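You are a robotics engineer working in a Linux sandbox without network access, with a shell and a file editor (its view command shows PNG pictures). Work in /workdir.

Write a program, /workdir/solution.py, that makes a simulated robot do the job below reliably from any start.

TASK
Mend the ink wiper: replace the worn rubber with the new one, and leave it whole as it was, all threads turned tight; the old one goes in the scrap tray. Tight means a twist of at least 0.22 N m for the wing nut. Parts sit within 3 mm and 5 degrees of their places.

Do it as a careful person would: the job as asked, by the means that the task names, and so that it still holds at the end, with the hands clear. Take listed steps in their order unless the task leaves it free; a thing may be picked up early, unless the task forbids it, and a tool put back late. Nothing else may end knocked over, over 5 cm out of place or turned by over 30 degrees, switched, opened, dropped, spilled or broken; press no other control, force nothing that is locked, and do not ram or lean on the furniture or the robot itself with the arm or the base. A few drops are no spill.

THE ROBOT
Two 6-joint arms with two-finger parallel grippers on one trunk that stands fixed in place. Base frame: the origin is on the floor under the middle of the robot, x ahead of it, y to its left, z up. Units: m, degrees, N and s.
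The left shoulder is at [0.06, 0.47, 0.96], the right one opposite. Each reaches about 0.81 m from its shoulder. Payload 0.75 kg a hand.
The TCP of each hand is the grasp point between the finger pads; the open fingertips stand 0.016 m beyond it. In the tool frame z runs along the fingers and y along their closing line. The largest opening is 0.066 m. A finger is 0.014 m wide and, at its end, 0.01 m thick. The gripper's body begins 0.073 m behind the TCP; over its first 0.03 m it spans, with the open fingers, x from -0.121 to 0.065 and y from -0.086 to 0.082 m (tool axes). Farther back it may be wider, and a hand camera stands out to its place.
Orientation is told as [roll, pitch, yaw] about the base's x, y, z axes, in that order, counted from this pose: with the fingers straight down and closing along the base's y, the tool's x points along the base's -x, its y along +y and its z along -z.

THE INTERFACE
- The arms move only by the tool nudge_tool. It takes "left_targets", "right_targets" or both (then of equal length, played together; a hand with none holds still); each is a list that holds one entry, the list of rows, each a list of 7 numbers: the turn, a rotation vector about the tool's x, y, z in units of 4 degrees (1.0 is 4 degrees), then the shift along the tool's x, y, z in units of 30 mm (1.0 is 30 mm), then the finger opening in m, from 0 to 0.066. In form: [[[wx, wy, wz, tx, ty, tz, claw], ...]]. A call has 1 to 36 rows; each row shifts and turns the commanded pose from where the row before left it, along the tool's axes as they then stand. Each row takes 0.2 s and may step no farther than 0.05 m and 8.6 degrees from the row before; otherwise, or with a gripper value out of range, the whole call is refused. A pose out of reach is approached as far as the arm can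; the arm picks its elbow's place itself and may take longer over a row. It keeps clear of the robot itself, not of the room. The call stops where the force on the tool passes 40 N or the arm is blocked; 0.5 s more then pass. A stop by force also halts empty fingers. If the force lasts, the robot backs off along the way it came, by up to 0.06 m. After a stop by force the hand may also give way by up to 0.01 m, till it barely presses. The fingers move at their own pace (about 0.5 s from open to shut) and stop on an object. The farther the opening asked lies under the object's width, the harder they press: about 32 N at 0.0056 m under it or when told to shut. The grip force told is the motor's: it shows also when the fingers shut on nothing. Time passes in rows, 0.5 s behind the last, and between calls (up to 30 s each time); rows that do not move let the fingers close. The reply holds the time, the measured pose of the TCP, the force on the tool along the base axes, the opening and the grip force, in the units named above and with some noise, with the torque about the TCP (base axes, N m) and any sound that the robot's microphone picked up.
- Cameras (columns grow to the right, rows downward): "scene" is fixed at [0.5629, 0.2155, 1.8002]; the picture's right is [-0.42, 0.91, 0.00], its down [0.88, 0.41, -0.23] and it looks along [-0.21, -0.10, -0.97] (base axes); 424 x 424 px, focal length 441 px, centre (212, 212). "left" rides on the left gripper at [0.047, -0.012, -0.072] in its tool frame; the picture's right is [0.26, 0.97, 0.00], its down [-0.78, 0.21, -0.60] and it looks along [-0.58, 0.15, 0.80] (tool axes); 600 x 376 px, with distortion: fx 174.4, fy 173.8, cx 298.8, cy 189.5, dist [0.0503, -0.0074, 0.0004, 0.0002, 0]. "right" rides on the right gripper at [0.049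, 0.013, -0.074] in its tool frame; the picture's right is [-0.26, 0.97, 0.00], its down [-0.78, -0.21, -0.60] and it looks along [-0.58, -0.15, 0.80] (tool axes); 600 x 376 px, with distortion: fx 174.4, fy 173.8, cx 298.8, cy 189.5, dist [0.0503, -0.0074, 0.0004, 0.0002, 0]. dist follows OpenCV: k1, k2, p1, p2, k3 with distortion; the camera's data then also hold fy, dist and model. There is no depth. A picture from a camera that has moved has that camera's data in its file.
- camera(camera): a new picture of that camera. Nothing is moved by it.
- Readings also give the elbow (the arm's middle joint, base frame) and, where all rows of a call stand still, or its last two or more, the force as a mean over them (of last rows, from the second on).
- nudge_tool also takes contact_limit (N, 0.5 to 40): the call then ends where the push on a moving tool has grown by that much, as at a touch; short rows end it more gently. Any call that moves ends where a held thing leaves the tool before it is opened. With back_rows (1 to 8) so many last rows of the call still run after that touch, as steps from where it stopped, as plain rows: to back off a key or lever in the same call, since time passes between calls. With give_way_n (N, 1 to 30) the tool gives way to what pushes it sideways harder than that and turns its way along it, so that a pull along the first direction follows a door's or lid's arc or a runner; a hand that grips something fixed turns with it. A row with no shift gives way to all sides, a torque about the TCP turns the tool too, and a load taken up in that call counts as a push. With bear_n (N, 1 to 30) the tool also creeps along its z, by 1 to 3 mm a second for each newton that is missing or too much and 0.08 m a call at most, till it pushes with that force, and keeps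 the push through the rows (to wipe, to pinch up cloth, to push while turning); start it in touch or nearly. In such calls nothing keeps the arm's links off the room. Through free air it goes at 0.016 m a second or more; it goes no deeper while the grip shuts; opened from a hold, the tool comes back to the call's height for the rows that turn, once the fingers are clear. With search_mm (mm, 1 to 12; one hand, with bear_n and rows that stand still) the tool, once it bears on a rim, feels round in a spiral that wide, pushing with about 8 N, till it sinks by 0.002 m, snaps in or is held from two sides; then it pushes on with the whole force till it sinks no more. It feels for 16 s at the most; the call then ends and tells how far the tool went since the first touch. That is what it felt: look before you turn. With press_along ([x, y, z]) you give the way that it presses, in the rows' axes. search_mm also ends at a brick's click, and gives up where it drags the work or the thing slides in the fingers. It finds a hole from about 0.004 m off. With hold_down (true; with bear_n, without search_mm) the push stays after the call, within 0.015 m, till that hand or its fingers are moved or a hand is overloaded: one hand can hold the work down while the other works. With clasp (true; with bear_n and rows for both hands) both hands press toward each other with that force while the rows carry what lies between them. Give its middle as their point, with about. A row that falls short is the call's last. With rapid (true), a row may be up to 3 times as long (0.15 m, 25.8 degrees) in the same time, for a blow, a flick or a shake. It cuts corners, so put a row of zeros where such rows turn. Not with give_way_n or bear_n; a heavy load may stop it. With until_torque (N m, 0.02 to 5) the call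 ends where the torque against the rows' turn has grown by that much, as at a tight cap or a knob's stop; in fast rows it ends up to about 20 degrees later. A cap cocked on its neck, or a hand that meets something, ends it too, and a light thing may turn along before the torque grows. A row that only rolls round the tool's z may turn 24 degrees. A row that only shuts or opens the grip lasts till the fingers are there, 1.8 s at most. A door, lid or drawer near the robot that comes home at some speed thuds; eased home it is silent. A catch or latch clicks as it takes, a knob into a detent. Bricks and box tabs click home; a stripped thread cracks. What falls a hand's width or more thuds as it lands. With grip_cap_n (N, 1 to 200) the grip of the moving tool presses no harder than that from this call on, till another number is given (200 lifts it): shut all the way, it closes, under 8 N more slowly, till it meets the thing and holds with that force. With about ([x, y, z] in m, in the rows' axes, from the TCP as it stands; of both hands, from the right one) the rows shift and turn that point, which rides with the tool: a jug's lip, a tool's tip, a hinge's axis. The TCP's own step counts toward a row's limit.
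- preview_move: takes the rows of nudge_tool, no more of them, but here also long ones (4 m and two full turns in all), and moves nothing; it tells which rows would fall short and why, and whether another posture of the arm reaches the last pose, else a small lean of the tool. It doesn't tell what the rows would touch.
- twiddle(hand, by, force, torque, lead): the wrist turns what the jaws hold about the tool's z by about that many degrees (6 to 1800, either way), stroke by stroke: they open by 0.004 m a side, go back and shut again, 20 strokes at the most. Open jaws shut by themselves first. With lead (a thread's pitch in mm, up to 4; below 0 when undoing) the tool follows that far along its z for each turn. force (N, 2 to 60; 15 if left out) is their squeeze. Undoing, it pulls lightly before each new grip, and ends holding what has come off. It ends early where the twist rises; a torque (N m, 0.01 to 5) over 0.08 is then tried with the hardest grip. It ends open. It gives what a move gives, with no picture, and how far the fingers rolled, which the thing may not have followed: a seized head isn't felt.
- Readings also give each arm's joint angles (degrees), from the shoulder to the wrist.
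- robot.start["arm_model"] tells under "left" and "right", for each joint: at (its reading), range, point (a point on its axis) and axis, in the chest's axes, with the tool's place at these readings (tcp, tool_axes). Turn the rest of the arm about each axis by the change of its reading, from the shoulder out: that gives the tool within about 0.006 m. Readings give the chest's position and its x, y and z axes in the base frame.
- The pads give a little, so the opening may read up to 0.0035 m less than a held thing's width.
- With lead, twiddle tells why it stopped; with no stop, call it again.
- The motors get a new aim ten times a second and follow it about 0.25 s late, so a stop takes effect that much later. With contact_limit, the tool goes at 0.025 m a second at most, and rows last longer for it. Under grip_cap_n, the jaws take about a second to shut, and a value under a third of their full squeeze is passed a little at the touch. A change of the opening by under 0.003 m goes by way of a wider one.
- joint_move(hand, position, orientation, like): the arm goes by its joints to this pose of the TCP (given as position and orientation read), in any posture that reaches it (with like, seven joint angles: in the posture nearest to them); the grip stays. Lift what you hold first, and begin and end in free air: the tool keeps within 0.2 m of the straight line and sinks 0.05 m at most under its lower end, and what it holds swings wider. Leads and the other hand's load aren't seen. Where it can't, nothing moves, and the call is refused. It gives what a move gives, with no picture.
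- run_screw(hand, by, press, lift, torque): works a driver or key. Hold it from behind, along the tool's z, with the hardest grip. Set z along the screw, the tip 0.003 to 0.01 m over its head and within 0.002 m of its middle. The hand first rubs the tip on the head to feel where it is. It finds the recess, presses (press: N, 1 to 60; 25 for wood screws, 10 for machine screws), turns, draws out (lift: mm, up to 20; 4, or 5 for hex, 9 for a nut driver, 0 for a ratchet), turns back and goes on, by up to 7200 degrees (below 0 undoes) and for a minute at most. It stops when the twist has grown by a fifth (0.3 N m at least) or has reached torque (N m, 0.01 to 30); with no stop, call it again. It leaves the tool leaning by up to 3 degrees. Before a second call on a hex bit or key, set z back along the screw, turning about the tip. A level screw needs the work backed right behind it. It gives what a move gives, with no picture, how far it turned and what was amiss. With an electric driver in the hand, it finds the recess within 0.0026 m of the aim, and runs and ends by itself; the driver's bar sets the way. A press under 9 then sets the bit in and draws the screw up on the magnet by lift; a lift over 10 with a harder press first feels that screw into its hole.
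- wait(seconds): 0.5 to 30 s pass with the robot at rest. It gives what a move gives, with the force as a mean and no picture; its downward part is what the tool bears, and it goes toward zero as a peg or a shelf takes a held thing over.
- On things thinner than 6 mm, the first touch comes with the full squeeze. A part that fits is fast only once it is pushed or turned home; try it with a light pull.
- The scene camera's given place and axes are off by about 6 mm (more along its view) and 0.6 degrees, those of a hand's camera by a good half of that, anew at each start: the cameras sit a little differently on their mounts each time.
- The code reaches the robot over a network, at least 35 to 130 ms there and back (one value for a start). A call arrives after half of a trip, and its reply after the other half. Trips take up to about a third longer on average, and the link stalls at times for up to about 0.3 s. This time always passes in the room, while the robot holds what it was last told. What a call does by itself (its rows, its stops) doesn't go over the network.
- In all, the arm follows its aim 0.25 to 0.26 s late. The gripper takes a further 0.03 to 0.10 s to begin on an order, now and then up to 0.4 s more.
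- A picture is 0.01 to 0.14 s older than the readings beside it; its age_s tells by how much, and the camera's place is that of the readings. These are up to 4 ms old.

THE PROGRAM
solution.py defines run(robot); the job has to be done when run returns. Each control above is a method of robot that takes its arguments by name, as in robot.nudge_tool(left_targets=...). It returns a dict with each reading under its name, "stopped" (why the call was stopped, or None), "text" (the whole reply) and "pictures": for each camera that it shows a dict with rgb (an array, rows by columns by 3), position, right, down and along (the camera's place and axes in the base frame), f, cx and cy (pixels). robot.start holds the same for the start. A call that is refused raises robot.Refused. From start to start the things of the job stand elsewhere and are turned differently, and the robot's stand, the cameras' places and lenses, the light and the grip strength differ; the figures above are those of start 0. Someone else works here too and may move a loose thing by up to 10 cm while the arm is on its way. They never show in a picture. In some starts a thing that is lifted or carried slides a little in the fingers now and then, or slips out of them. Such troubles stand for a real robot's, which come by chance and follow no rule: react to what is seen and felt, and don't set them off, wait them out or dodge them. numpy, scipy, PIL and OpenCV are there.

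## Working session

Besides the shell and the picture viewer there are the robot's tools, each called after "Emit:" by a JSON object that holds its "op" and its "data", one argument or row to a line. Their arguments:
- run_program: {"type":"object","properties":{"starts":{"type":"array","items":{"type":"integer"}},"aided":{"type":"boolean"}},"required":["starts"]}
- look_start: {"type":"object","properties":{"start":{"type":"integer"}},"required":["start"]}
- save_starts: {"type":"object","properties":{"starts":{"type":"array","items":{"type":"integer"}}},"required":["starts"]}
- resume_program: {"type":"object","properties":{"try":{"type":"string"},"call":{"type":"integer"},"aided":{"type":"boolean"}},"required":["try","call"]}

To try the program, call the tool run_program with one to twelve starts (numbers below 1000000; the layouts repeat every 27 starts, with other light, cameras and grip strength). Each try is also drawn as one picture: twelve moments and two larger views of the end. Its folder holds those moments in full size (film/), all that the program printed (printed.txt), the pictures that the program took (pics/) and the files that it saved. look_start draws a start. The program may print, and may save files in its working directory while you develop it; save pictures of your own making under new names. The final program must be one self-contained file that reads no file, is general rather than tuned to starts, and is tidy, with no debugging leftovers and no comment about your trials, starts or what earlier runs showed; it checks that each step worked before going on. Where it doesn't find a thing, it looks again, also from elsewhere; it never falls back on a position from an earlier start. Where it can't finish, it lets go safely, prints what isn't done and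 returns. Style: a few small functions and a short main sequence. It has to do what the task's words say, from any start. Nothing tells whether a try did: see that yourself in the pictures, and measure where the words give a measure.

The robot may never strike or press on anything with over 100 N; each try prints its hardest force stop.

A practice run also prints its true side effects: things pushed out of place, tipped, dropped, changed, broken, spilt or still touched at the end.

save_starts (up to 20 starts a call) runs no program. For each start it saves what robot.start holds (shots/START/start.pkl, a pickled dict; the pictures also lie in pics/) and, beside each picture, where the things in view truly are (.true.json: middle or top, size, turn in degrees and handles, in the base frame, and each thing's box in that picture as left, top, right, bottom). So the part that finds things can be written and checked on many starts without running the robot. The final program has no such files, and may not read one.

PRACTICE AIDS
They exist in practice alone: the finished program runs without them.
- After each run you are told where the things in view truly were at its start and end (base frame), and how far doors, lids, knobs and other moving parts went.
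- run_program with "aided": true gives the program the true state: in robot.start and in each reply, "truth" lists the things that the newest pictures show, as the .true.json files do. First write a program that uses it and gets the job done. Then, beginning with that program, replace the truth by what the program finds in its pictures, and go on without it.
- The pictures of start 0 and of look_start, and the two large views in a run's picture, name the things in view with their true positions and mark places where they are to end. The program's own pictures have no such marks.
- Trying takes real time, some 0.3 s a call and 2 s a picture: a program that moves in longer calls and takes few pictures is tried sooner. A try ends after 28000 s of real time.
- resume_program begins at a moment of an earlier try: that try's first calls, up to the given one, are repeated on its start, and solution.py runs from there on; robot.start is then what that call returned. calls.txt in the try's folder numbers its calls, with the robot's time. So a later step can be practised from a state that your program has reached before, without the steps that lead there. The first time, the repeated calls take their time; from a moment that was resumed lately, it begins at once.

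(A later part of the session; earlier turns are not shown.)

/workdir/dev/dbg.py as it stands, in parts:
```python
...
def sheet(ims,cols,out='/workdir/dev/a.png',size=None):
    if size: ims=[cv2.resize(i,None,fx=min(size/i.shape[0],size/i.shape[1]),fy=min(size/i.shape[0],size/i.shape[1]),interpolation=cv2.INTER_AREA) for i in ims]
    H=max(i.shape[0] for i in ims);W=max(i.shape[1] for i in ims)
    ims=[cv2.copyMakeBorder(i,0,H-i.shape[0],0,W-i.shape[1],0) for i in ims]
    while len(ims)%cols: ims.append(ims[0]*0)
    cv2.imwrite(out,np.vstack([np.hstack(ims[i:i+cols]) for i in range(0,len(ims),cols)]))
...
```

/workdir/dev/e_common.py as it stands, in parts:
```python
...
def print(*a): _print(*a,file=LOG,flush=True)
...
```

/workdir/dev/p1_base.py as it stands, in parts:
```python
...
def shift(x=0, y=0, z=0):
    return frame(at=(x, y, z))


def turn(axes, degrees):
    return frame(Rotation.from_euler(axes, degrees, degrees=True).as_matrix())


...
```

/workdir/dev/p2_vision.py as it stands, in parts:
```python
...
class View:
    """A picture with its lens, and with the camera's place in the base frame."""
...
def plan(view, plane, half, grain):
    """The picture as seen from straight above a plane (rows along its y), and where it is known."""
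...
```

View /workdir/dev/a.png

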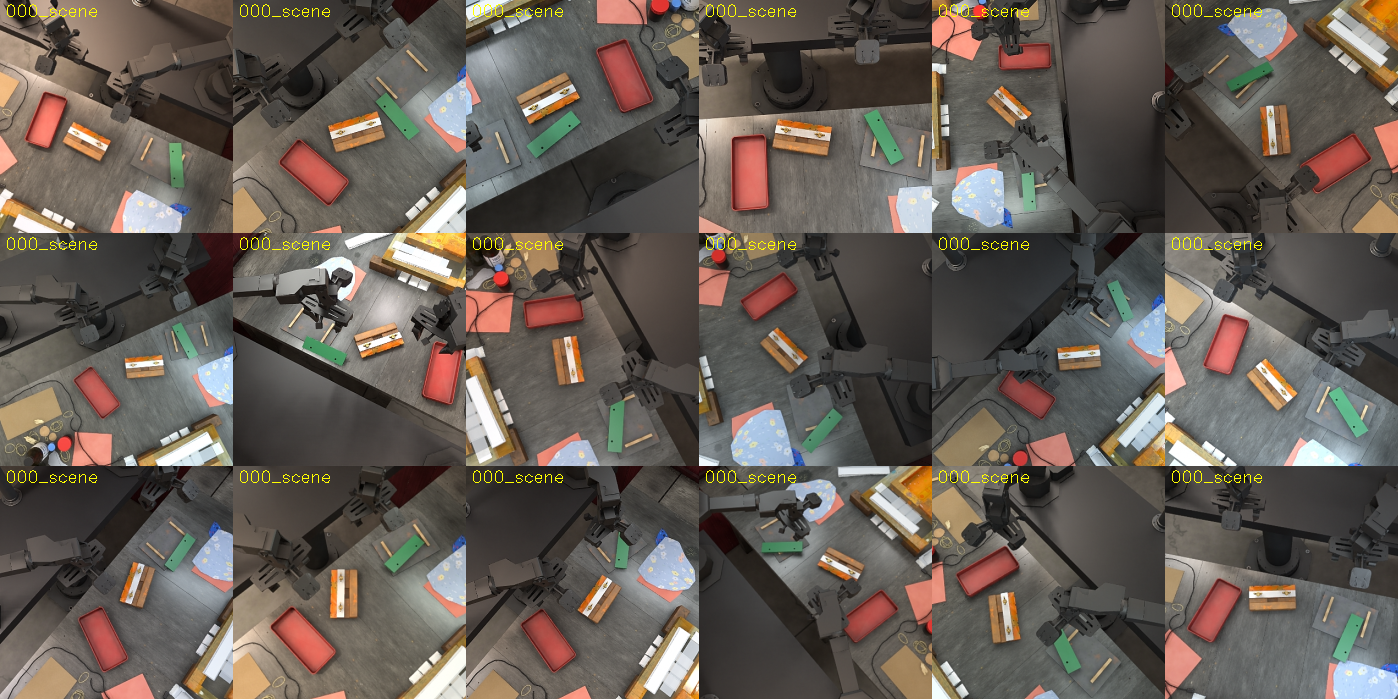

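```bash
cd /workdir/dev; cat > an16.py <<'EOF'
exec(open('dbg.py').read())
LAY=pickle.load(open('lay.pkl','rb')); ims=[]
for s,k in ((0,'spares board'),(5,'spares board'),(7,'spares board'),(13,'spares board'),(9,'spares board'),(22,'spares board'),(17,'spares board'),(0,'scrap tray')):
    d=pickle.load(open(f'../shots/{s}/start.pkl','rb')); v=View(d['pictures']['scene']); t=LAY[s][k]
    rgb,_=plan(v,shift(*t['centre'][:2],.762)@turn('z',t['yaw']),(.15,.15),.001); im=np.clip(rgb[:,:,::-1]*1.3,0,255).astype(np.uint8).copy()
    for i in range(0,301,50): cv2.line(im,(i,0),(i,8),(0,255,255)); cv2.line(im,(0,i),(8,i),(0,255,255))
    ims.append(im)
sheet(ims,4)
print(sorted((round(T['new rubber']['centre'][2]*1000),T['new rubber']['tilt'],s) for s,T in LAY.items()))
EOF
python an16.py
```

```text
[(754, 0, 5), (761, 13, 2), (762, 0, 6), (762, 0, 11), (762, 0, 13), (764, 24, 12), (765, 15, 22), (768, 4, 14), (768, 4, 15), (768, 4, 21), (768, 4, 24), (768, 12, 10), (768, 15, 9), (769, 4, 1), (769, 4, 23), (769, 5, 16), (769, 5, 18), (769, 6, 19), (769, 13, 17), (770, 5, 20), (770, 6, 7), (771, 8, 0), (771, 8, 25), (772, 0, 3), (772, 0, 4), (772, 0, 8), (772, 0, 26)]
```

View /workdir/dev/a.png

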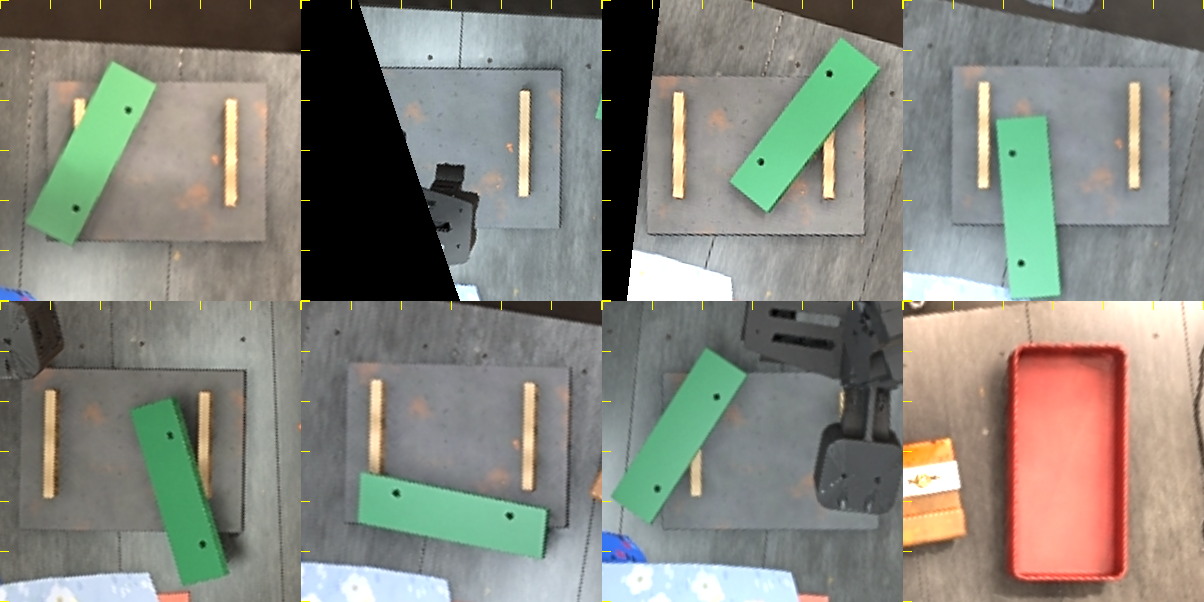

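```bash
cd /workdir/dev; ls -la; cat p1_base.py; cat p2_vision.py
```

```text
total 102332
drwxr-xr-x 2 agent agent     4096 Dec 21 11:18 .
drwxr-xr-x 8 agent agent     4096 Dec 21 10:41 ..
-rw-r--r-- 1 agent agent   952094 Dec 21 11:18 a.png
-rw-r--r-- 1 agent agent      682 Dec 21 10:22 an1.py
-rw-r--r-- 1 agent agent     2890 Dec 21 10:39 an10.py
-rw-r--r-- 1 agent agent      351 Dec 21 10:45 an11.py
-rw-r--r-- 1 agent agent      311 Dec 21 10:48 an12.py
-rw-r--r-- 1 agent agent      835 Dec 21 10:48 an13.py
-rw-r--r-- 1 agent agent      684 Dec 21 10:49 an14.py
-rw-r--r-- 1 agent agent      856 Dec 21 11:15 an15.py
-rw-r--r-- 1 agent agent      728 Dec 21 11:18 an16.py
-rw-r--r-- 1 agent agent      645 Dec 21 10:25 an2.py
-rw-r--r-- 1 agent agent      420 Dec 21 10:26 an3.py
-rw-r--r-- 1 agent agent      801 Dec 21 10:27 an4.py
-rw-r--r-- 1 agent agent      478 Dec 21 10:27 an5.py
-rw-r--r-- 1 agent agent      849 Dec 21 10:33 an6.py
-rw-r--r-- 1 agent agent     2461 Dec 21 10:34 an7.py
-rw-r--r-- 1 agent agent      871 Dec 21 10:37 an8.py
-rw-r--r-- 1 agent agent     1448 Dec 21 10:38 an9.py
-rw-r--r-- 1 agent agent   623944 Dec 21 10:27 b.png
-rw-r--r-- 1 agent agent 47440582 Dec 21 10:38 cal.pkl
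-rw-r--r-- 1 agent agent      782 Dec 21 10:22 crop.py
-rw-r--r-- 1 agent agent     1671 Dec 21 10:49 dbg.py
-rw-r--r-- 1 agent agent     1131 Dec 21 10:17 e1.py
-rw-r--r-- 1 agent agent     1701 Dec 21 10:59 e10.py
-rw-r--r-- 1 agent agent     1417 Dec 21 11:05 e11.py
-rw-r--r-- 1 agent agent     1639 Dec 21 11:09 e12.py
-rw-r--r-- 1 agent agent     1287 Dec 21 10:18 e2.py
-rw-r--r-- 1 agent agent     1238 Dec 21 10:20 e3.py
-rw-r--r-- 1 agent agent     1224 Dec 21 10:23 e4.py
-rw-r--r-- 1 agent agent      791 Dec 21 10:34 e5.py
-rw-r--r-- 1 agent agent      781 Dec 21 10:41 e6.py
-rw-r--r-- 1 agent agent     1180 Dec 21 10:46 e7.py
-rw-r--r-- 1 agent agent     1105 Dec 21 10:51 e8.py
-rw-r--r-- 1 agent agent     1085 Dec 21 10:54 e9.py
-rw-r--r-- 1 agent agent     1787 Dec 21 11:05 e_common.py
-rw-r--r-- 1 agent agent   329732 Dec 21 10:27 f0.png
-rw-r--r-- 1 agent agent   323386 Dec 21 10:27 f2.png
-rw-r--r-- 1 agent agent   325107 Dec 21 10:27 f3.png
-rw-r--r-- 1 agent agent   324475 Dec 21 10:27 f5.png
-rw-r--r-- 1 agent agent     4750 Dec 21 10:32 fing.pkl
-rw-r--r-- 1 agent agent     4498 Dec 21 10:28 fing.py
-rw-r--r-- 1 agent agent     1179 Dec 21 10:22 kin.py
-rw-r--r-- 1 agent agent    51552 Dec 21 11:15 lay.pkl
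-rw-r--r-- 1 agent agent      966 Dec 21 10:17 lib0.py
-rw-r--r-- 1 agent agent  2655130 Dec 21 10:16 m0.png
-rw-r--r-- 1 agent agent  2633107 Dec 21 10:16 m1.png
-rw-r--r-- 1 agent agent  2625251 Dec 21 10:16 m2.png
-rwxr-xr-x 1 agent agent      146 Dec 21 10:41 mk.sh
-rw-r--r-- 1 agent agent      616 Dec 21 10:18 mont.py
-rw-r--r-- 1 agent agent     1857 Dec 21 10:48 mounts.pkl
-rw-r--r-- 1 agent agent     1317 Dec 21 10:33 p1_base.py
-rw-r--r-- 1 agent agent    12201 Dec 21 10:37 p2_vision.py
-rw-r--r-- 1 agent agent     3382 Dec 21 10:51 p2b_fingers.py
-rw-r--r-- 1 agent agent     5269 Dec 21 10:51 p3_arm.py
-rw-r--r-- 1 agent agent     1879 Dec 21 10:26 vis0.py
-rw-r--r-- 1 agent agent 34757955 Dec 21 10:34 w10.pkl
-rw-r--r-- 1 agent agent 11516508 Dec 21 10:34 w10b.pkl
"""Mend the ink wiper: nuts off, bar off, worn rubber to the tray, new rubber on, bar on, nuts tight."""
from collections import namedtuple

import cv2
import numpy as np
from scipy.ndimage import map_coordinates
from scipy.spatial.transform import Rotation

# ---------------------------------------------------------------- frames


def frame(rot=np.eye(3), at=(0, 0, 0)):
    T = np.eye(4)
    T[:3, :3], T[:3, 3] = rot, at
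    return T


def shift(x=0, y=0, z=0):
    return frame(at=(x, y, z))


def turn(axes, degrees):
    return frame(Rotation.from_euler(axes, degrees, degrees=True).as_matrix())


def twist(v):
    return frame(Rotation.from_rotvec(v[3:]).as_matrix(), v[:3])


def rotvec(T):
    return Rotation.from_matrix(T[:3, :3]).as_rotvec()


def inv(T):
    return frame(T[:3, :3].T, -T[:3, :3].T @ T[:3, 3])


def apply(T, points):
    return np.asarray(points) @ T[:3, :3].T + T[:3, 3]


def unit(v):
    return v / np.maximum(np.linalg.norm(v, axis=-1, keepdims=True), 1e-12)


def heading(T):
    return np.degrees(np.arctan2(T[1, 0], T[0, 0]))


def gap(A, B):
    return np.linalg.norm(A[:3, 3] - B[:3, 3])


def angle(A, B):
    return np.degrees(np.linalg.norm(rotvec(inv(A) @ B)))


DOWN = frame(np.diag([-1.0, 1.0, -1.0]))


class Trouble(Exception):
    """A step could not be done."""


# ---------------------------------------------------------------- the parts, as boxes
# Each has x along its length, y toward the handle's grip, and its origin underneath, between the studs.

Box = namedtuple('Box', 'low high stuff radius', defaults=(0.0,))
BENCH = 0.75
STUD = 0.055
BED, THICK = 0.010, 0.008
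HANDLE = [Box((-.09, -.0135, 0), (.09, .031, BED), 'wood'),
          Box((-.09, .014, BED), (-.02, .031, .018), 'wood'),
          Box((.02, .014, BED), (.09, .031, .018), 'wood'),
          Box((-.09, .031, 0), (.09, .061, .028), 'wood', .005)]
WORN = [Box((-.09, -.0365, 0), (.09, .0135, THICK), 'worn')]
NEW = [Box((-.09, -.0365, 0), (.09, .0135, THICK), 'new')]
BAR = [Box((-.09, -.013, 0), (.09, .013, THICK), 'steel')]
# Rough colour of the top and of the sides.
COLOURS = {'bench': [(115, 112, 108)] * 2, 'wood': [(220, 155, 100), (120, 80, 45)],
           'worn': [(245, 150, 55), (140, 70, 20)], 'new': [(80, 165, 105), (40, 95, 58)],
           'steel': [(235, 230, 228), (115, 100, 90)], 'hidden': [(np.nan,) * 3] * 2}


def placed(boxes, x=0, y=0, z=0):
    return [b._replace(low=np.add(b.low, (x, y, z)), high=np.add(b.high, (x, y, z))) for b in boxes]


# ---------------------------------------------------------------- pictures


class View:
    """A picture with its lens, and with the camera's place in the base frame."""

    def __init__(self, picture):
        self.rgb = picture['rgb'].astype(np.float32)
        self.focal = np.array([picture['f'], picture.get('fy', picture['f'])])
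        self.centre = np.array([picture['cx'], picture['cy']])
        self.dist = np.array(picture.get('dist', np.zeros(5)), float)
        axes = np.array([picture['right'], picture['down'], picture['along']]).T
        self.pose = frame(Rotation.from_matrix(axes).as_matrix(), picture['position'])
        self.clear = np.ones(self.rgb.shape[:2], np.float32)

    def pixels(self, points):
        """Where points of the base frame show."""
        p = apply(inv(self.pose), points)
        x, y = (p[..., i] / np.maximum(p[..., 2], 1e-3) for i in (0, 1))
        k1, k2, p1, p2, k3 = self.dist
        r = np.minimum(x * x + y * y, 6)
        g = 1 + r * (k1 + r * (k2 + r * k3))
        bent = [x * g + 2 * p1 * x * y + p2 * (r + 2 * x * x), y * g + p1 * (r + 2 * y * y) + 2 * p2 * x * y]
        return np.stack(bent, -1) * self.focal + self.centre

    def rays(self, pixels):
        lens = np.array([[self.focal[0], 0, self.centre[0]], [0, self.focal[1], self.centre[1]], [0, 0, 1]])
        flat = cv2.undistortPointsIter(np.asarray(pixels, float).reshape(-1, 1, 2), lens, self.dist,
                                       None, None, (cv2.TERM_CRITERIA_COUNT, 12, 0)).reshape(-1, 2)
        return unit(np.c_[flat, np.ones(len(flat))] @ self.pose[:3, :3].T)

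    def on_plane(self, pixels, plane):
        """Where these pixels lie on the x-y plane of a frame, in that frame."""
        eye, rays = apply(inv(plane), self.pose[:3, 3]), self.rays(pixels) @ plane[:3, :3]
        return eye - rays * (eye[2] / rays[:, 2:])

    def shows(self, pixels):
        return sample(self.clear, pixels) > .99


def sample(image, pixels):
    if image.ndim == 3:
        return np.stack([sample(image[..., c], pixels) for c in range(image.shape[2])], -1)
    return map_coordinates(image, [pixels[..., 1], pixels[..., 0]], order=1)


def cast(bodies, eye, rays):
    """The distance at which each ray meets a box of these (boxes, pose) pairs, and the colour there."""
    far = np.full(len(rays), np.inf)
    colour = np.tile(np.array(COLOURS['bench'][0], float), (len(rays), 1))
    for boxes, pose in bodies:
        start, ways = apply(inv(pose), eye), rays @ pose[:3, :3] + 1e-12
        for box in boxes:
            a = (np.add(box.low, .3 * box.radius) - start) / ways
            b = (np.subtract(box.high, .3 * box.radius) - start) / ways
            entry = np.minimum(a, b)
            near = entry.max(1)
            hit = (near > 0) & (near < np.maximum(a, b).min(1)) & (near < far)
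            far[hit] = near[hit]
            colour[hit] = np.array(COLOURS[box.stuff], float)[(entry.argmax(1)[hit] != 2).astype(int)]
    return far, colour


def box_edges(box, eye, spacing):
    """Points along the edges of a box that face the eye, each with its edge's direction."""
    corners = np.array([np.add(box.low, box.radius), np.subtract(box.high, box.radius)])
    faces = np.array([eye < corners[0], eye > corners[1]])
    for axis in range(3):
        i, j = (axis + 1) % 3, (axis + 2) % 3
        along = np.arange(corners[0, axis] + .002, corners[1, axis] - .0015, spacing / (1 if axis == 0 else 2))
        for a, b in ((0, 0), (0, 1), (1, 0), (1, 1)):
            seen = int(faces[a, i]) + int(faces[b, j])
            if seen == 0 or (seen == 2 and box.radius) or not len(along):
                continue
            points, way, out = np.zeros((len(along), 3)), np.eye(3)[axis], np.zeros(3)
            points[:, axis], points[:, i], points[:, j] = along, corners[a, i], corners[b, j]
            out[i], out[j] = 2 * a - 1, 2 * b - 1
            side = unit(np.cross(way, points[0] - eye))
            yield np.c_[points + box.radius * side * np.sign(side @ out), np.tile(way, (len(along), 1))]


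def across(view, points, ways):
    """The pixels of edge points, and the direction across each edge in the picture."""
    pixels = view.pixels(points)
    run = unit(view.pixels(points + 1e-4 * ways) - pixels)
    return pixels, np.c_[run[:, 1], -run[:, 0]]


def expected_edges(view, boxes, pose, others):
    """The visible edge points of a body, the change of colour across each, and how far it stands alone."""
    eye, bodies = view.pose[:3, 3], [(boxes, pose), *others]
    found = np.vstack([e for box in boxes if box.stuff != 'hidden'
                       for e in box_edges(box, apply(inv(pose), eye), .003)])
    points = apply(pose, found[:, :3])
    pixels, normals = across(view, points, found[:, 3:] @ pose[:3, :3].T)
    free = cast(bodies, eye, unit(points - eye))[0] > np.linalg.norm(points - eye, axis=1) - .002
    free &= view.shows(pixels - 3 * normals) & view.shows(pixels + 3 * normals)
    found, pixels, normals = found[free], pixels[free], normals[free]
    if not len(found):
        return found[:, :3], normals, np.zeros((0, 3)), np.zeros(0)
    a, b, c, d = (cast(bodies, eye, view.rays(pixels + k * normals))[1] for k in (-3, -1.2, 1.2, 3))
    keep = np.abs(c - b).sum(1) > 1
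    alone = np.where(np.abs(a - b).sum(1) + np.abs(d - c).sum(1) < 1, 1, .4)
    return found[keep, :3], normals[keep], (c - b)[keep], alone[keep]


def snap(view, pixels, normals, change, reach):
    """The offset from each pixel to the likeliest step of the expected kind, and whether there is one."""
    probe = change - .8 * change.mean(1, keepdims=True)
    probe /= (probe * change).sum(1, keepdims=True)
    steps = np.arange(-reach - 2, reach + 2.01, .5)
    profile = (sample(view.rgb, pixels[:, None] + normals[:, None] * steps[:, None]) * probe[:, None]).sum(2)
    rise, steps = profile[:, 4:] - profile[:, :-4], steps[2:-2]
    peak = (rise[:, 1:-1] >= rise[:, :-2]) & (rise[:, 1:-1] > rise[:, 2:])
    score = np.where(peak, rise[:, 1:-1] * np.exp(-.5 * (steps[1:-1] / reach) ** 2), 0)
    n, k = np.arange(len(pixels)), score.argmax(1) + 1
    a, b, c = rise[n, k - 1], rise[n, k], rise[n, k + 1]
    offset = steps[k] + .25 * (a - c) / np.minimum(a - 2 * b + c, -1e-9)
    return offset, (score.max(1) > .12) & view.shows(pixels + normals * offset[:, None])


def settle(misses, spread, weights, scale, x):
    """Robust least squares for a small twist x, kept near zero by its likely spread."""
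    for _ in range(4):
        miss = misses(x)
        slope = np.stack([(misses(x + d) - miss) / 1e-6 for d in 1e-6 * np.eye(len(x))], 1)
        w = weights / (1 + (miss / scale) ** 2) ** 2 / max(scale, 1) ** 2
        normal = slope.T @ (slope * w[:, None]) + np.diag(1 / np.square(spread))
        x = x - np.linalg.solve(normal, slope.T @ (w * miss) + x / np.square(spread))
    return x, misses(x), np.sqrt(np.diag(np.linalg.inv(normal)))


Fit = namedtuple('Fit', 'pose share count doubt')


def fit_edges(view, boxes, guess, others=(), reaches=(8, 6, 4, 3, 2), spread=(.01, .1)):
    """Refine a body's pose by its edges; share tells how many of them were met."""
    x, spread = np.zeros(6), np.repeat(spread, 3) if len(spread) == 2 else spread
    for reach in reaches:
        points, normals, change, alone = expected_edges(view, boxes, guess @ twist(x), others)
        if len(points) < 12:
            return Fit(guess, 0, 0, np.ones(6))
        pixels = view.pixels(apply(guess @ twist(x), points))
        offset, met = snap(view, pixels, normals, change, reach)
        pixels += normals * offset[:, None]
        x, miss, doubt = settle(lambda v: ((view.pixels(apply(guess @ twist(v), points)) - pixels) * normals).sum(1),
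                                spread, met * alone, reach / 2.5, x)
    good = met & (np.abs(miss) < 1)
    return Fit(guess @ twist(x), (good * alone).sum() / alone.sum(), int(good.sum()), doubt)


def plan(view, plane, half, grain):
    """The picture as seen from straight above a plane (rows along its y), and where it is known."""
    x, y = np.meshgrid(*(np.arange(-h, h + grain / 2, grain) for h in np.broadcast_to(half, 2)))
    points = apply(plane, np.stack([x, y, 0 * x], -1))
    pixels = view.pixels(points)
    ahead = unit(points - view.pose[:3, 3]) @ view.pose[:3, 2] > .4
    return sample(view.rgb, pixels), view.shows(pixels) & ahead


def kinds(rgb, known):
    """Masks of the colours that matter, judged against the grey of the bench."""
    level = rgb.mean(-1)
    dull = known & (np.ptp(rgb, axis=-1) < .3 * level) & (level > 30) & (level < 200)
    grey = np.median(rgb[dull], 0) if dull.sum() > 30 else np.full(3, 110.)
    r, g, b = np.moveaxis(rgb * grey.mean() / grey, -1, 0)
    warm = (r - b > .2 * r + 8) & (g - b > .28 * (r - b)) & (r > .9 * g)
    masks = {'wood': warm, 'worn': warm, 'new': g - np.maximum(r, .9 * b) > .14 * g + 4,
             'red': (r - b > .25 * r + 8) & ~warm & (r > 1.3 * g),
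             'steel': (level > min(1.35 * grey.mean(), 225)) & (np.abs(r - b) < .2 * r + 8) & (g < 1.1 * r)}
    return {name: mask & known for name, mask in masks.items()}


def stencil(boxes, degrees, grain):
    """For each stuff, where a turned body shows it from above; 'rim' is a band around the body."""
    n = int(.125 / grain)
    x, y = np.meshgrid(*[np.arange(-n, n + 1) * grain] * 2)
    p = np.stack([x, y], -1) @ turn('z', degrees)[:2, :2]
    tops, rim = {}, np.zeros(x.shape, bool)
    for box in sorted(boxes, key=lambda b: b.high[2]):
        outside = np.maximum(box.low[:2] - p, p - box.high[:2]).max(-1)
        tops = {stuff: mask & (outside > 0) for stuff, mask in tops.items()}
        tops[box.stuff] = tops.get(box.stuff, False) | (outside <= 0)
        rim |= outside < .01
    return tops, rim & ~np.any(list(tops.values()), 0)


def search(view, boxes, plane, reach, swing, grain=.002):
    """Slide and turn a body's outline over a plane to where the colours match; the pose and the match."""
    boxes = [b for b in boxes if b.stuff != 'hidden']
    height = max(b.high[2] for b in boxes) - .002
    rgb, known = plan(view, plane @ shift(z=height), np.add(reach, int(.125 / grain) * grain), grain)
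    masks, best = kinds(rgb, known), (-1, None)
    coloured = np.any([masks[b.stuff] for b in boxes if b.stuff != 'steel'] or [masks['steel']], 0)
    for degrees in np.arange(-swing, swing + 1, 4.0):
        tops, rim = stencil(boxes, degrees, grain)
        layers = [(2. * masks[stuff] - known, top) for stuff, top in tops.items()] + [(-1. * coloured, rim)]
        score = sum(cv2.matchTemplate(a.astype(np.float32), b.astype(np.float32), cv2.TM_CCORR) for a, b in layers)
        row, column = np.unravel_index(score.argmax(), score.shape)
        x, y = (np.array([column, row]) - (np.array(score.shape[::-1]) - 1) / 2) * grain
        match = score.max() / sum(top.sum() for top in tops.values())
        if match > best[0]:
            best = match, plane @ shift(x, y) @ turn('z', degrees)
    return best[1], best[0]
```

```bash
cd /workdir/dev; cat p2b_fingers.py; cat p3_arm.py; cat e_common.py; cat mk.sh; cat dbg.py
```

```text
# ---------------------------------------------------------------- the fingers in the hand's own pictures
# Points of one finger in the tool frame, in mm, with y counted from its pad.

FINGER_EDGES = [((-.8, 0, 16), (6.8, 0, 16), (0, 0, 1), 8),  # from, to, outward, samples
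                ((-2.8, .2, 13.7), (-22.4, 5.5, -41.5), (-1, 0, 0), 24),
                ((8.4, 2.8, 13.8), (13.5, 13.9, -11.5), (1, 0, 0), 14)]
FINGER_HULLS = [[(-2.5, 0, 16.5), (8.5, 0, 16.5), (8.5, 2.5, 16.5), (14, 15, -11), (-23, 5, -42), (-23, 20, -42),
                 (15, 0, -30), (15, 20, -30)],
                [(x, y, z) for y in (14, 46) for x, z in ((5, -12), (14, -16), (18, -23), (19, -31), (-23, -45))],
                [(x, y, z) for y in (0, 46) for x, z in ((15, -30), (-23, -42), (-23, -75), (15, -58))]]


def both_fingers(points, width):
    points = np.asarray(points) / 1000 + (0, .508 * width - .0001, 0)
    return points, points * (1, -1, 1)


def finger_edges(view, width):
    """Outline points of the fingers, their pixels, and the outward directions there (view in the tool frame)."""
    line = np.vstack([np.linspace(a, b, n) for a, b, _, n in FINGER_EDGES])
    ways = np.vstack([np.tile(np.subtract(b, a), (n, 1)) for a, b, _, n in FINGER_EDGES])
    outward = np.vstack([np.tile(out, (n, 1)) for _, _, out, n in FINGER_EDGES * 2])
    points = np.vstack(both_fingers(line, width))
    pixels, normals = across(view, points, unit(np.vstack([ways, ways * (1, -1, 1)])))
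    sense = np.sign(((view.pixels(points + 1e-4 * outward) - pixels) * normals).sum(1, keepdims=True))
    return points, pixels, normals * sense


def find_mount(shots, told):
    """The camera's true pose on the hand, from (view, finger opening) pairs; and the share of edges met."""
    offsets = np.stack(np.meshgrid(*[np.arange(-.0135, .014, .0015)] * 3), -1).reshape(-1, 1, 3)
    score = 0
    for view, width in shots:
        view.pose = told
        points, _, normals = finger_edges(view, width)
        level, pixels = np.log(cv2.GaussianBlur(view.rgb.max(2), (0, 0), 1.5) + 20), view.pixels(points - offsets)
        score += np.minimum(sample(level, pixels + 3 * normals) - sample(level, pixels - 3 * normals), .5).sum(1)
    guess, x = shift(*offsets[score.argmax(), 0]) @ told, np.zeros(6)
    for reach in (5, 4, 3, 2, 2):
        marks, met = [], []
        for view, width in shots:
            view.pose = guess @ twist(x)
            points, pixels, normals = finger_edges(view, width)
            offset, seen = snap(view, pixels, normals, np.full((len(points), 3), 70.), reach)
            pixels += normals * offset[:, None]
            marks.append((view, points, pixels, normals))
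            met.extend(seen & (sample(view.rgb, pixels - 2.5 * normals).max(1) < 120))
        x, miss, _ = settle(lambda v: np.concatenate([((w.pixels(apply(w.pose @ inv(guess @ twist(v)), p)) - q) * n).sum(1)
                                                      for w, p, q, n in marks]),
                            np.repeat([.004, .006], 3), 4. * np.array(met), reach / 4, x)
    return guess @ twist(x), np.mean(np.array(met) & (np.abs(miss) < .7))


def mask_fingers(view, tool, width):
    for hull in FINGER_HULLS:
        for points in both_fingers(hull, width):
            cv2.fillConvexPoly(view.clear, cv2.convexHull(view.pixels(apply(tool, points)).round().astype(np.int32)), 0)
# ---------------------------------------------------------------- the arms

OPEN = .066
JOINTS = [0, 1, 3, 4, 5, 6]
PLAY = np.radians([.08, .75, .4, .1, .2, .1])  # how far a command must lead each joint before it moves
WRIST = .2


def blend(A, B, part):
    return frame(A[:3, :3] @ Rotation.from_rotvec(part * rotvec(inv(A) @ B)).as_matrix(),
                 A[:3, 3] + part * (B[:3, 3] - A[:3, 3]))


class Arm:
    """One arm with its camera: kinematics, latest readings, and moves that take up the play of the joints."""

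    def __init__(self, robot, side):
        self.robot, self.side = robot, side
        model = robot.start['arm_model'][side]
        chest = frame(np.transpose(robot.start['chest axes']), robot.start['chest position'])
        self.zero = np.radians(model['at'])[JOINTS]
        self.points = apply(chest, np.array(model['point'])[JOINTS])
        self.axes = unit(np.array(model['axis'])[JOINTS] @ chest[:3, :3].T)
        self.tool = chest @ frame(Rotation.from_matrix(np.transpose(model['tool_axes'])).as_matrix(), model['tcp'])
        self.skew = np.eye(3)  # from the orientation as read to the true one
        self.opening = OPEN
        self.note(robot.start)
        self.command = self.q
        self.mount = inv(self.pose) @ View(robot.start['pictures'][side]).pose

    def forward(self, q):
        """The tool's pose as read at these joint angles, and its Jacobian."""
        T, lines = np.eye(4), []
        for point, axis, change in zip(self.points, self.axes, q - self.zero):
            lines.append((apply(T, point), T[:3, :3] @ axis))
            T = T @ shift(*point) @ twist(np.r_[0, 0, 0, axis * change]) @ shift(*-point)
        T = T @ self.tool
        points, axes = np.swapaxes(lines, 0, 1)
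        return T, np.c_[np.cross(axes, T[:3, 3] - points), axes].T

    def solve(self, pose, q):
        """The joint angles for a true pose, found from q on."""
        read = frame(self.skew.T @ pose[:3, :3], pose[:3, 3])
        for _ in range(40):
            T, jacobian = self.forward(q)
            miss = np.r_[read[:3, 3] - T[:3, 3], rotvec(read @ inv(T))]
            if np.abs(miss).max() < 1e-5:
                return q
            step = np.linalg.solve(jacobian.T @ jacobian + 1e-6 * np.eye(6), jacobian.T @ miss)
            q = q + step * min(1, .3 / np.abs(step).max())
        raise Trouble(f'the {self.side} arm cannot reach {pose[:3, 3].round(2)}')

    @property
    def pose(self):
        return frame(self.skew @ self.read[:3, :3], self.read[:3, 3])

    def note(self, reply):
        self.reply, side = reply, self.side
        self.read = shift(*reply[side + '_position']) @ turn('xyz', reply[side + '_orientation']) @ DOWN
        self.width, self.force = reply[side + '_width'], np.array(reply[side + '_wrist_force'])
        self.q = self.solve(self.pose, np.radians(reply[side + '_joint angles'])[JOINTS])

    def send(self, commands, openings, **options):
        """Play a chain of joint commands, one row each."""
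        aims = [self.forward(q)[0] for q in [self.command, *commands]]
        steps = [inv(a) @ b for a, b in zip(aims, aims[1:])]
        rows = [[*(np.degrees(rotvec(s)) / 4).tolist(), *(s[:3, 3] / .03).tolist(), float(w)]
                for s, w in zip(steps, openings)]
        for first in range(0, len(rows), 36):
            self.note(self.robot.nudge_tool(**{self.side + '_targets': [rows[first:first + 36]]}, **options))
            if self.reply['stopped']:
                break
        self.command, self.opening = self.q if self.reply['stopped'] else commands[-1], openings[-1]

    def go(self, target, opening=None, pace=.03, rest=1):
        """Move in a straight line, rolling the wrist the way that its range allows."""
        end = self.solve(target, self.q)
        end[5] = (end[5] + np.pi) % (2 * np.pi) - np.pi
        roll = np.degrees(self.q[5] - end[5])
        first, last = self.pose, target @ turn('z', -roll)
        count = int(max(gap(first, last) / pace, (angle(first, last) + abs(roll)) / 7)) + 1
        q, lead, commands = self.q, np.clip(self.command - self.q, -PLAY, PLAY), []
        for part in np.arange(1, count + 1) / count:
            before, q = q, self.solve(blend(first, last, part) @ turn('z', part * roll), q)
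            lead = np.clip(lead + 4 * (q - before), -PLAY, PLAY)
            commands.append(q + lead)
        commands += commands[-1:] * rest
        self.send(commands, [self.opening if opening is None else opening] * len(commands))
        self.command = self.q + np.clip(self.command - self.q, -PLAY, PLAY)

    def grip(self, opening, **options):
        self.send([self.command] * 2, [opening] * 2, **options)

    def look(self):
        view = View(self.robot.camera(camera=self.side)['pictures'][self.side])
        view.pose = self.pose @ self.mount
        mask_fingers(view, self.pose, self.width)
        return view

    def calibrate(self):
        """Find where the camera sits, by the fingers at three openings."""
        shots = []
        for opening in (.025, .045, OPEN):
            self.grip(opening)
            shots.append((self.look(), self.width))
            shots[-1][0].clear[:] = 1
        self.mount, share = find_mount(shots, self.mount)
        return share > .6
import pickle
np.set_printoptions(suppress=True,linewidth=200,precision=2)
def six(T): return np.r_[T[:3,3]*1000,np.degrees(rotvec(T))]
def thing(rep,name): return [t for t in rep.get('truth',[]) if t['name']==name]
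def truth(a):
    r=a.robot.camera(camera='scene')
    print('   truth',*[f"{t['name'].split()[-1]} {np.round(np.array(t['centre'])*1000).astype(int)} y{t.get('yaw')} t{t.get('tilt')};" for t in r['truth'] if t['name'] in('wiper handle','wing nut','clamp bar','worn rubber','new rubber')])
def say(a,tag,ref=None):
    print(f'{tag:10s} t{a.reply["t"]:.0f}',six(a.pose) [:3] if ref is None else six(inv(ref)@a.pose),'F',a.force,'T',a.reply[a.side+'_torque'],'w',round(a.width*1000,1),a.reply[a.side+'_gripper_force'],a.reply['stopped'] or '',*[l for l in a.reply['text'].split('\n') if 'sound' in l or 'heard' in l])
WHOLE=HANDLE+placed(WORN,z=BED)+placed(BAR,z=BED+THICK)
NUTBOX=[Box((-.017,-.008,0),(.017,.008,.019),'hidden')]
FULL=WHOLE+placed(NUTBOX,STUD,0,.026)+placed(NUTBOX,-STUD,0,.026)
def level(a,W):
    r=np.cross(W[:3,2],(0,0,1)); R=Rotation.from_rotvec(r).as_matrix(); a.skew=R@a.skew
    c=a.pose[:3,3]; return shift(*c)@frame(R)@shift(*-c)@W
def refit(a,W,boxes=FULL,reaches=(8,6,4,3,2,2)):
    v=a.look(); f=fit_edges(v,boxes,W,reaches=reaches); print('   fit',six(inv(W)@f.pose),round(f.share,2),f.count); return f.pose

LOG=open('log.txt','w'); _print=print
def print(*a): _print(*a,file=LOG,flush=True)
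def tr(a,names=('wiper handle','wing nut')):
    return ' '.join(f"{t['name'].split()[-1]}{np.round(np.array(t['centre'])*1000).astype(int)}y{t.get('yaw'):.0f}t{t.get('tilt')}" for t in a.reply.get('truth',[]) if t['name'] in names)
def rolls(q,a,b):
    n=int(abs(b-a)/23)+1
    return [np.r_[q[:5],np.radians(a+(b-a)*(i+1)/n)] for i in range(n)]
#!/bin/bash
cd /workdir/dev; out=../solution.py; : > $out
for f in "$@"; do cat $f >> $out; printf '\n\n' >> $out; done
python -m py_compile $out
import pickle,sys,glob,json
for f in ('p1_base.py','p2_vision.py','p2b_fingers.py','p3_arm.py'): exec(open('/workdir/dev/'+f).read())
np.set_printoptions(suppress=True,linewidth=200,precision=2)
def toolpose(rep,h): return shift(*rep[h+'_position'])@turn('xyz',rep[h+'_orientation'])@DOWN
def overlay(view,bodies,sc=3,im=None,crop=True,pad=25):
    if im is None: im=cv2.resize(np.clip(view.rgb[:,:,::-1],0,255).astype(np.uint8),None,fx=sc,fy=sc,interpolation=cv2.INTER_CUBIC)
    al=[]
    for k,(boxes,pose) in enumerate(bodies):
        P,n,ch,alone=expected_edges(view,boxes,pose,[b for j,b in enumerate(bodies) if j!=k])
        if not len(P): continue
        uv=view.pixels(apply(pose,P)); off,met=snap(view,uv,n,ch,2); al.append(uv)
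        for q,m,o in zip(uv,met,off):
            cv2.circle(im,tuple(np.round(((q+.5)*sc-.5)*16).astype(int)),20,(255,0,0) if m and abs(o)<1 else (0,0,255) if m else (255,0,255),-1,cv2.LINE_AA,4)
    if crop and al:
        al=np.vstack(al); lo=np.maximum(al.min(0)-pad,0)*sc; hi=(al.max(0)+pad)*sc
        im=im[int(lo[1]):int(hi[1]),int(lo[0]):int(hi[0])]
    return im
def sheet(ims,cols,out='/workdir/dev/a.png',size=None):
    if size: ims=[cv2.resize(i,None,fx=min(size/i.shape[0],size/i.shape[1]),fy=min(size/i.shape[0],size/i.shape[1]),interpolation=cv2.INTER_AREA) for i in ims]
    H=max(i.shape[0] for i in ims);W=max(i.shape[1] for i in ims)
    ims=[cv2.copyMakeBorder(i,0,H-i.shape[0],0,W-i.shape[1],0) for i in ims]
    while len(ims)%cols: ims.append(ims[0]*0)
    cv2.imwrite(out,np.vstack([np.hstack(ims[i:i+cols]) for i in range(0,len(ims),cols)]))
def six(T): return np.r_[T[:3,3]*1000,np.degrees(rotvec(T))]
```

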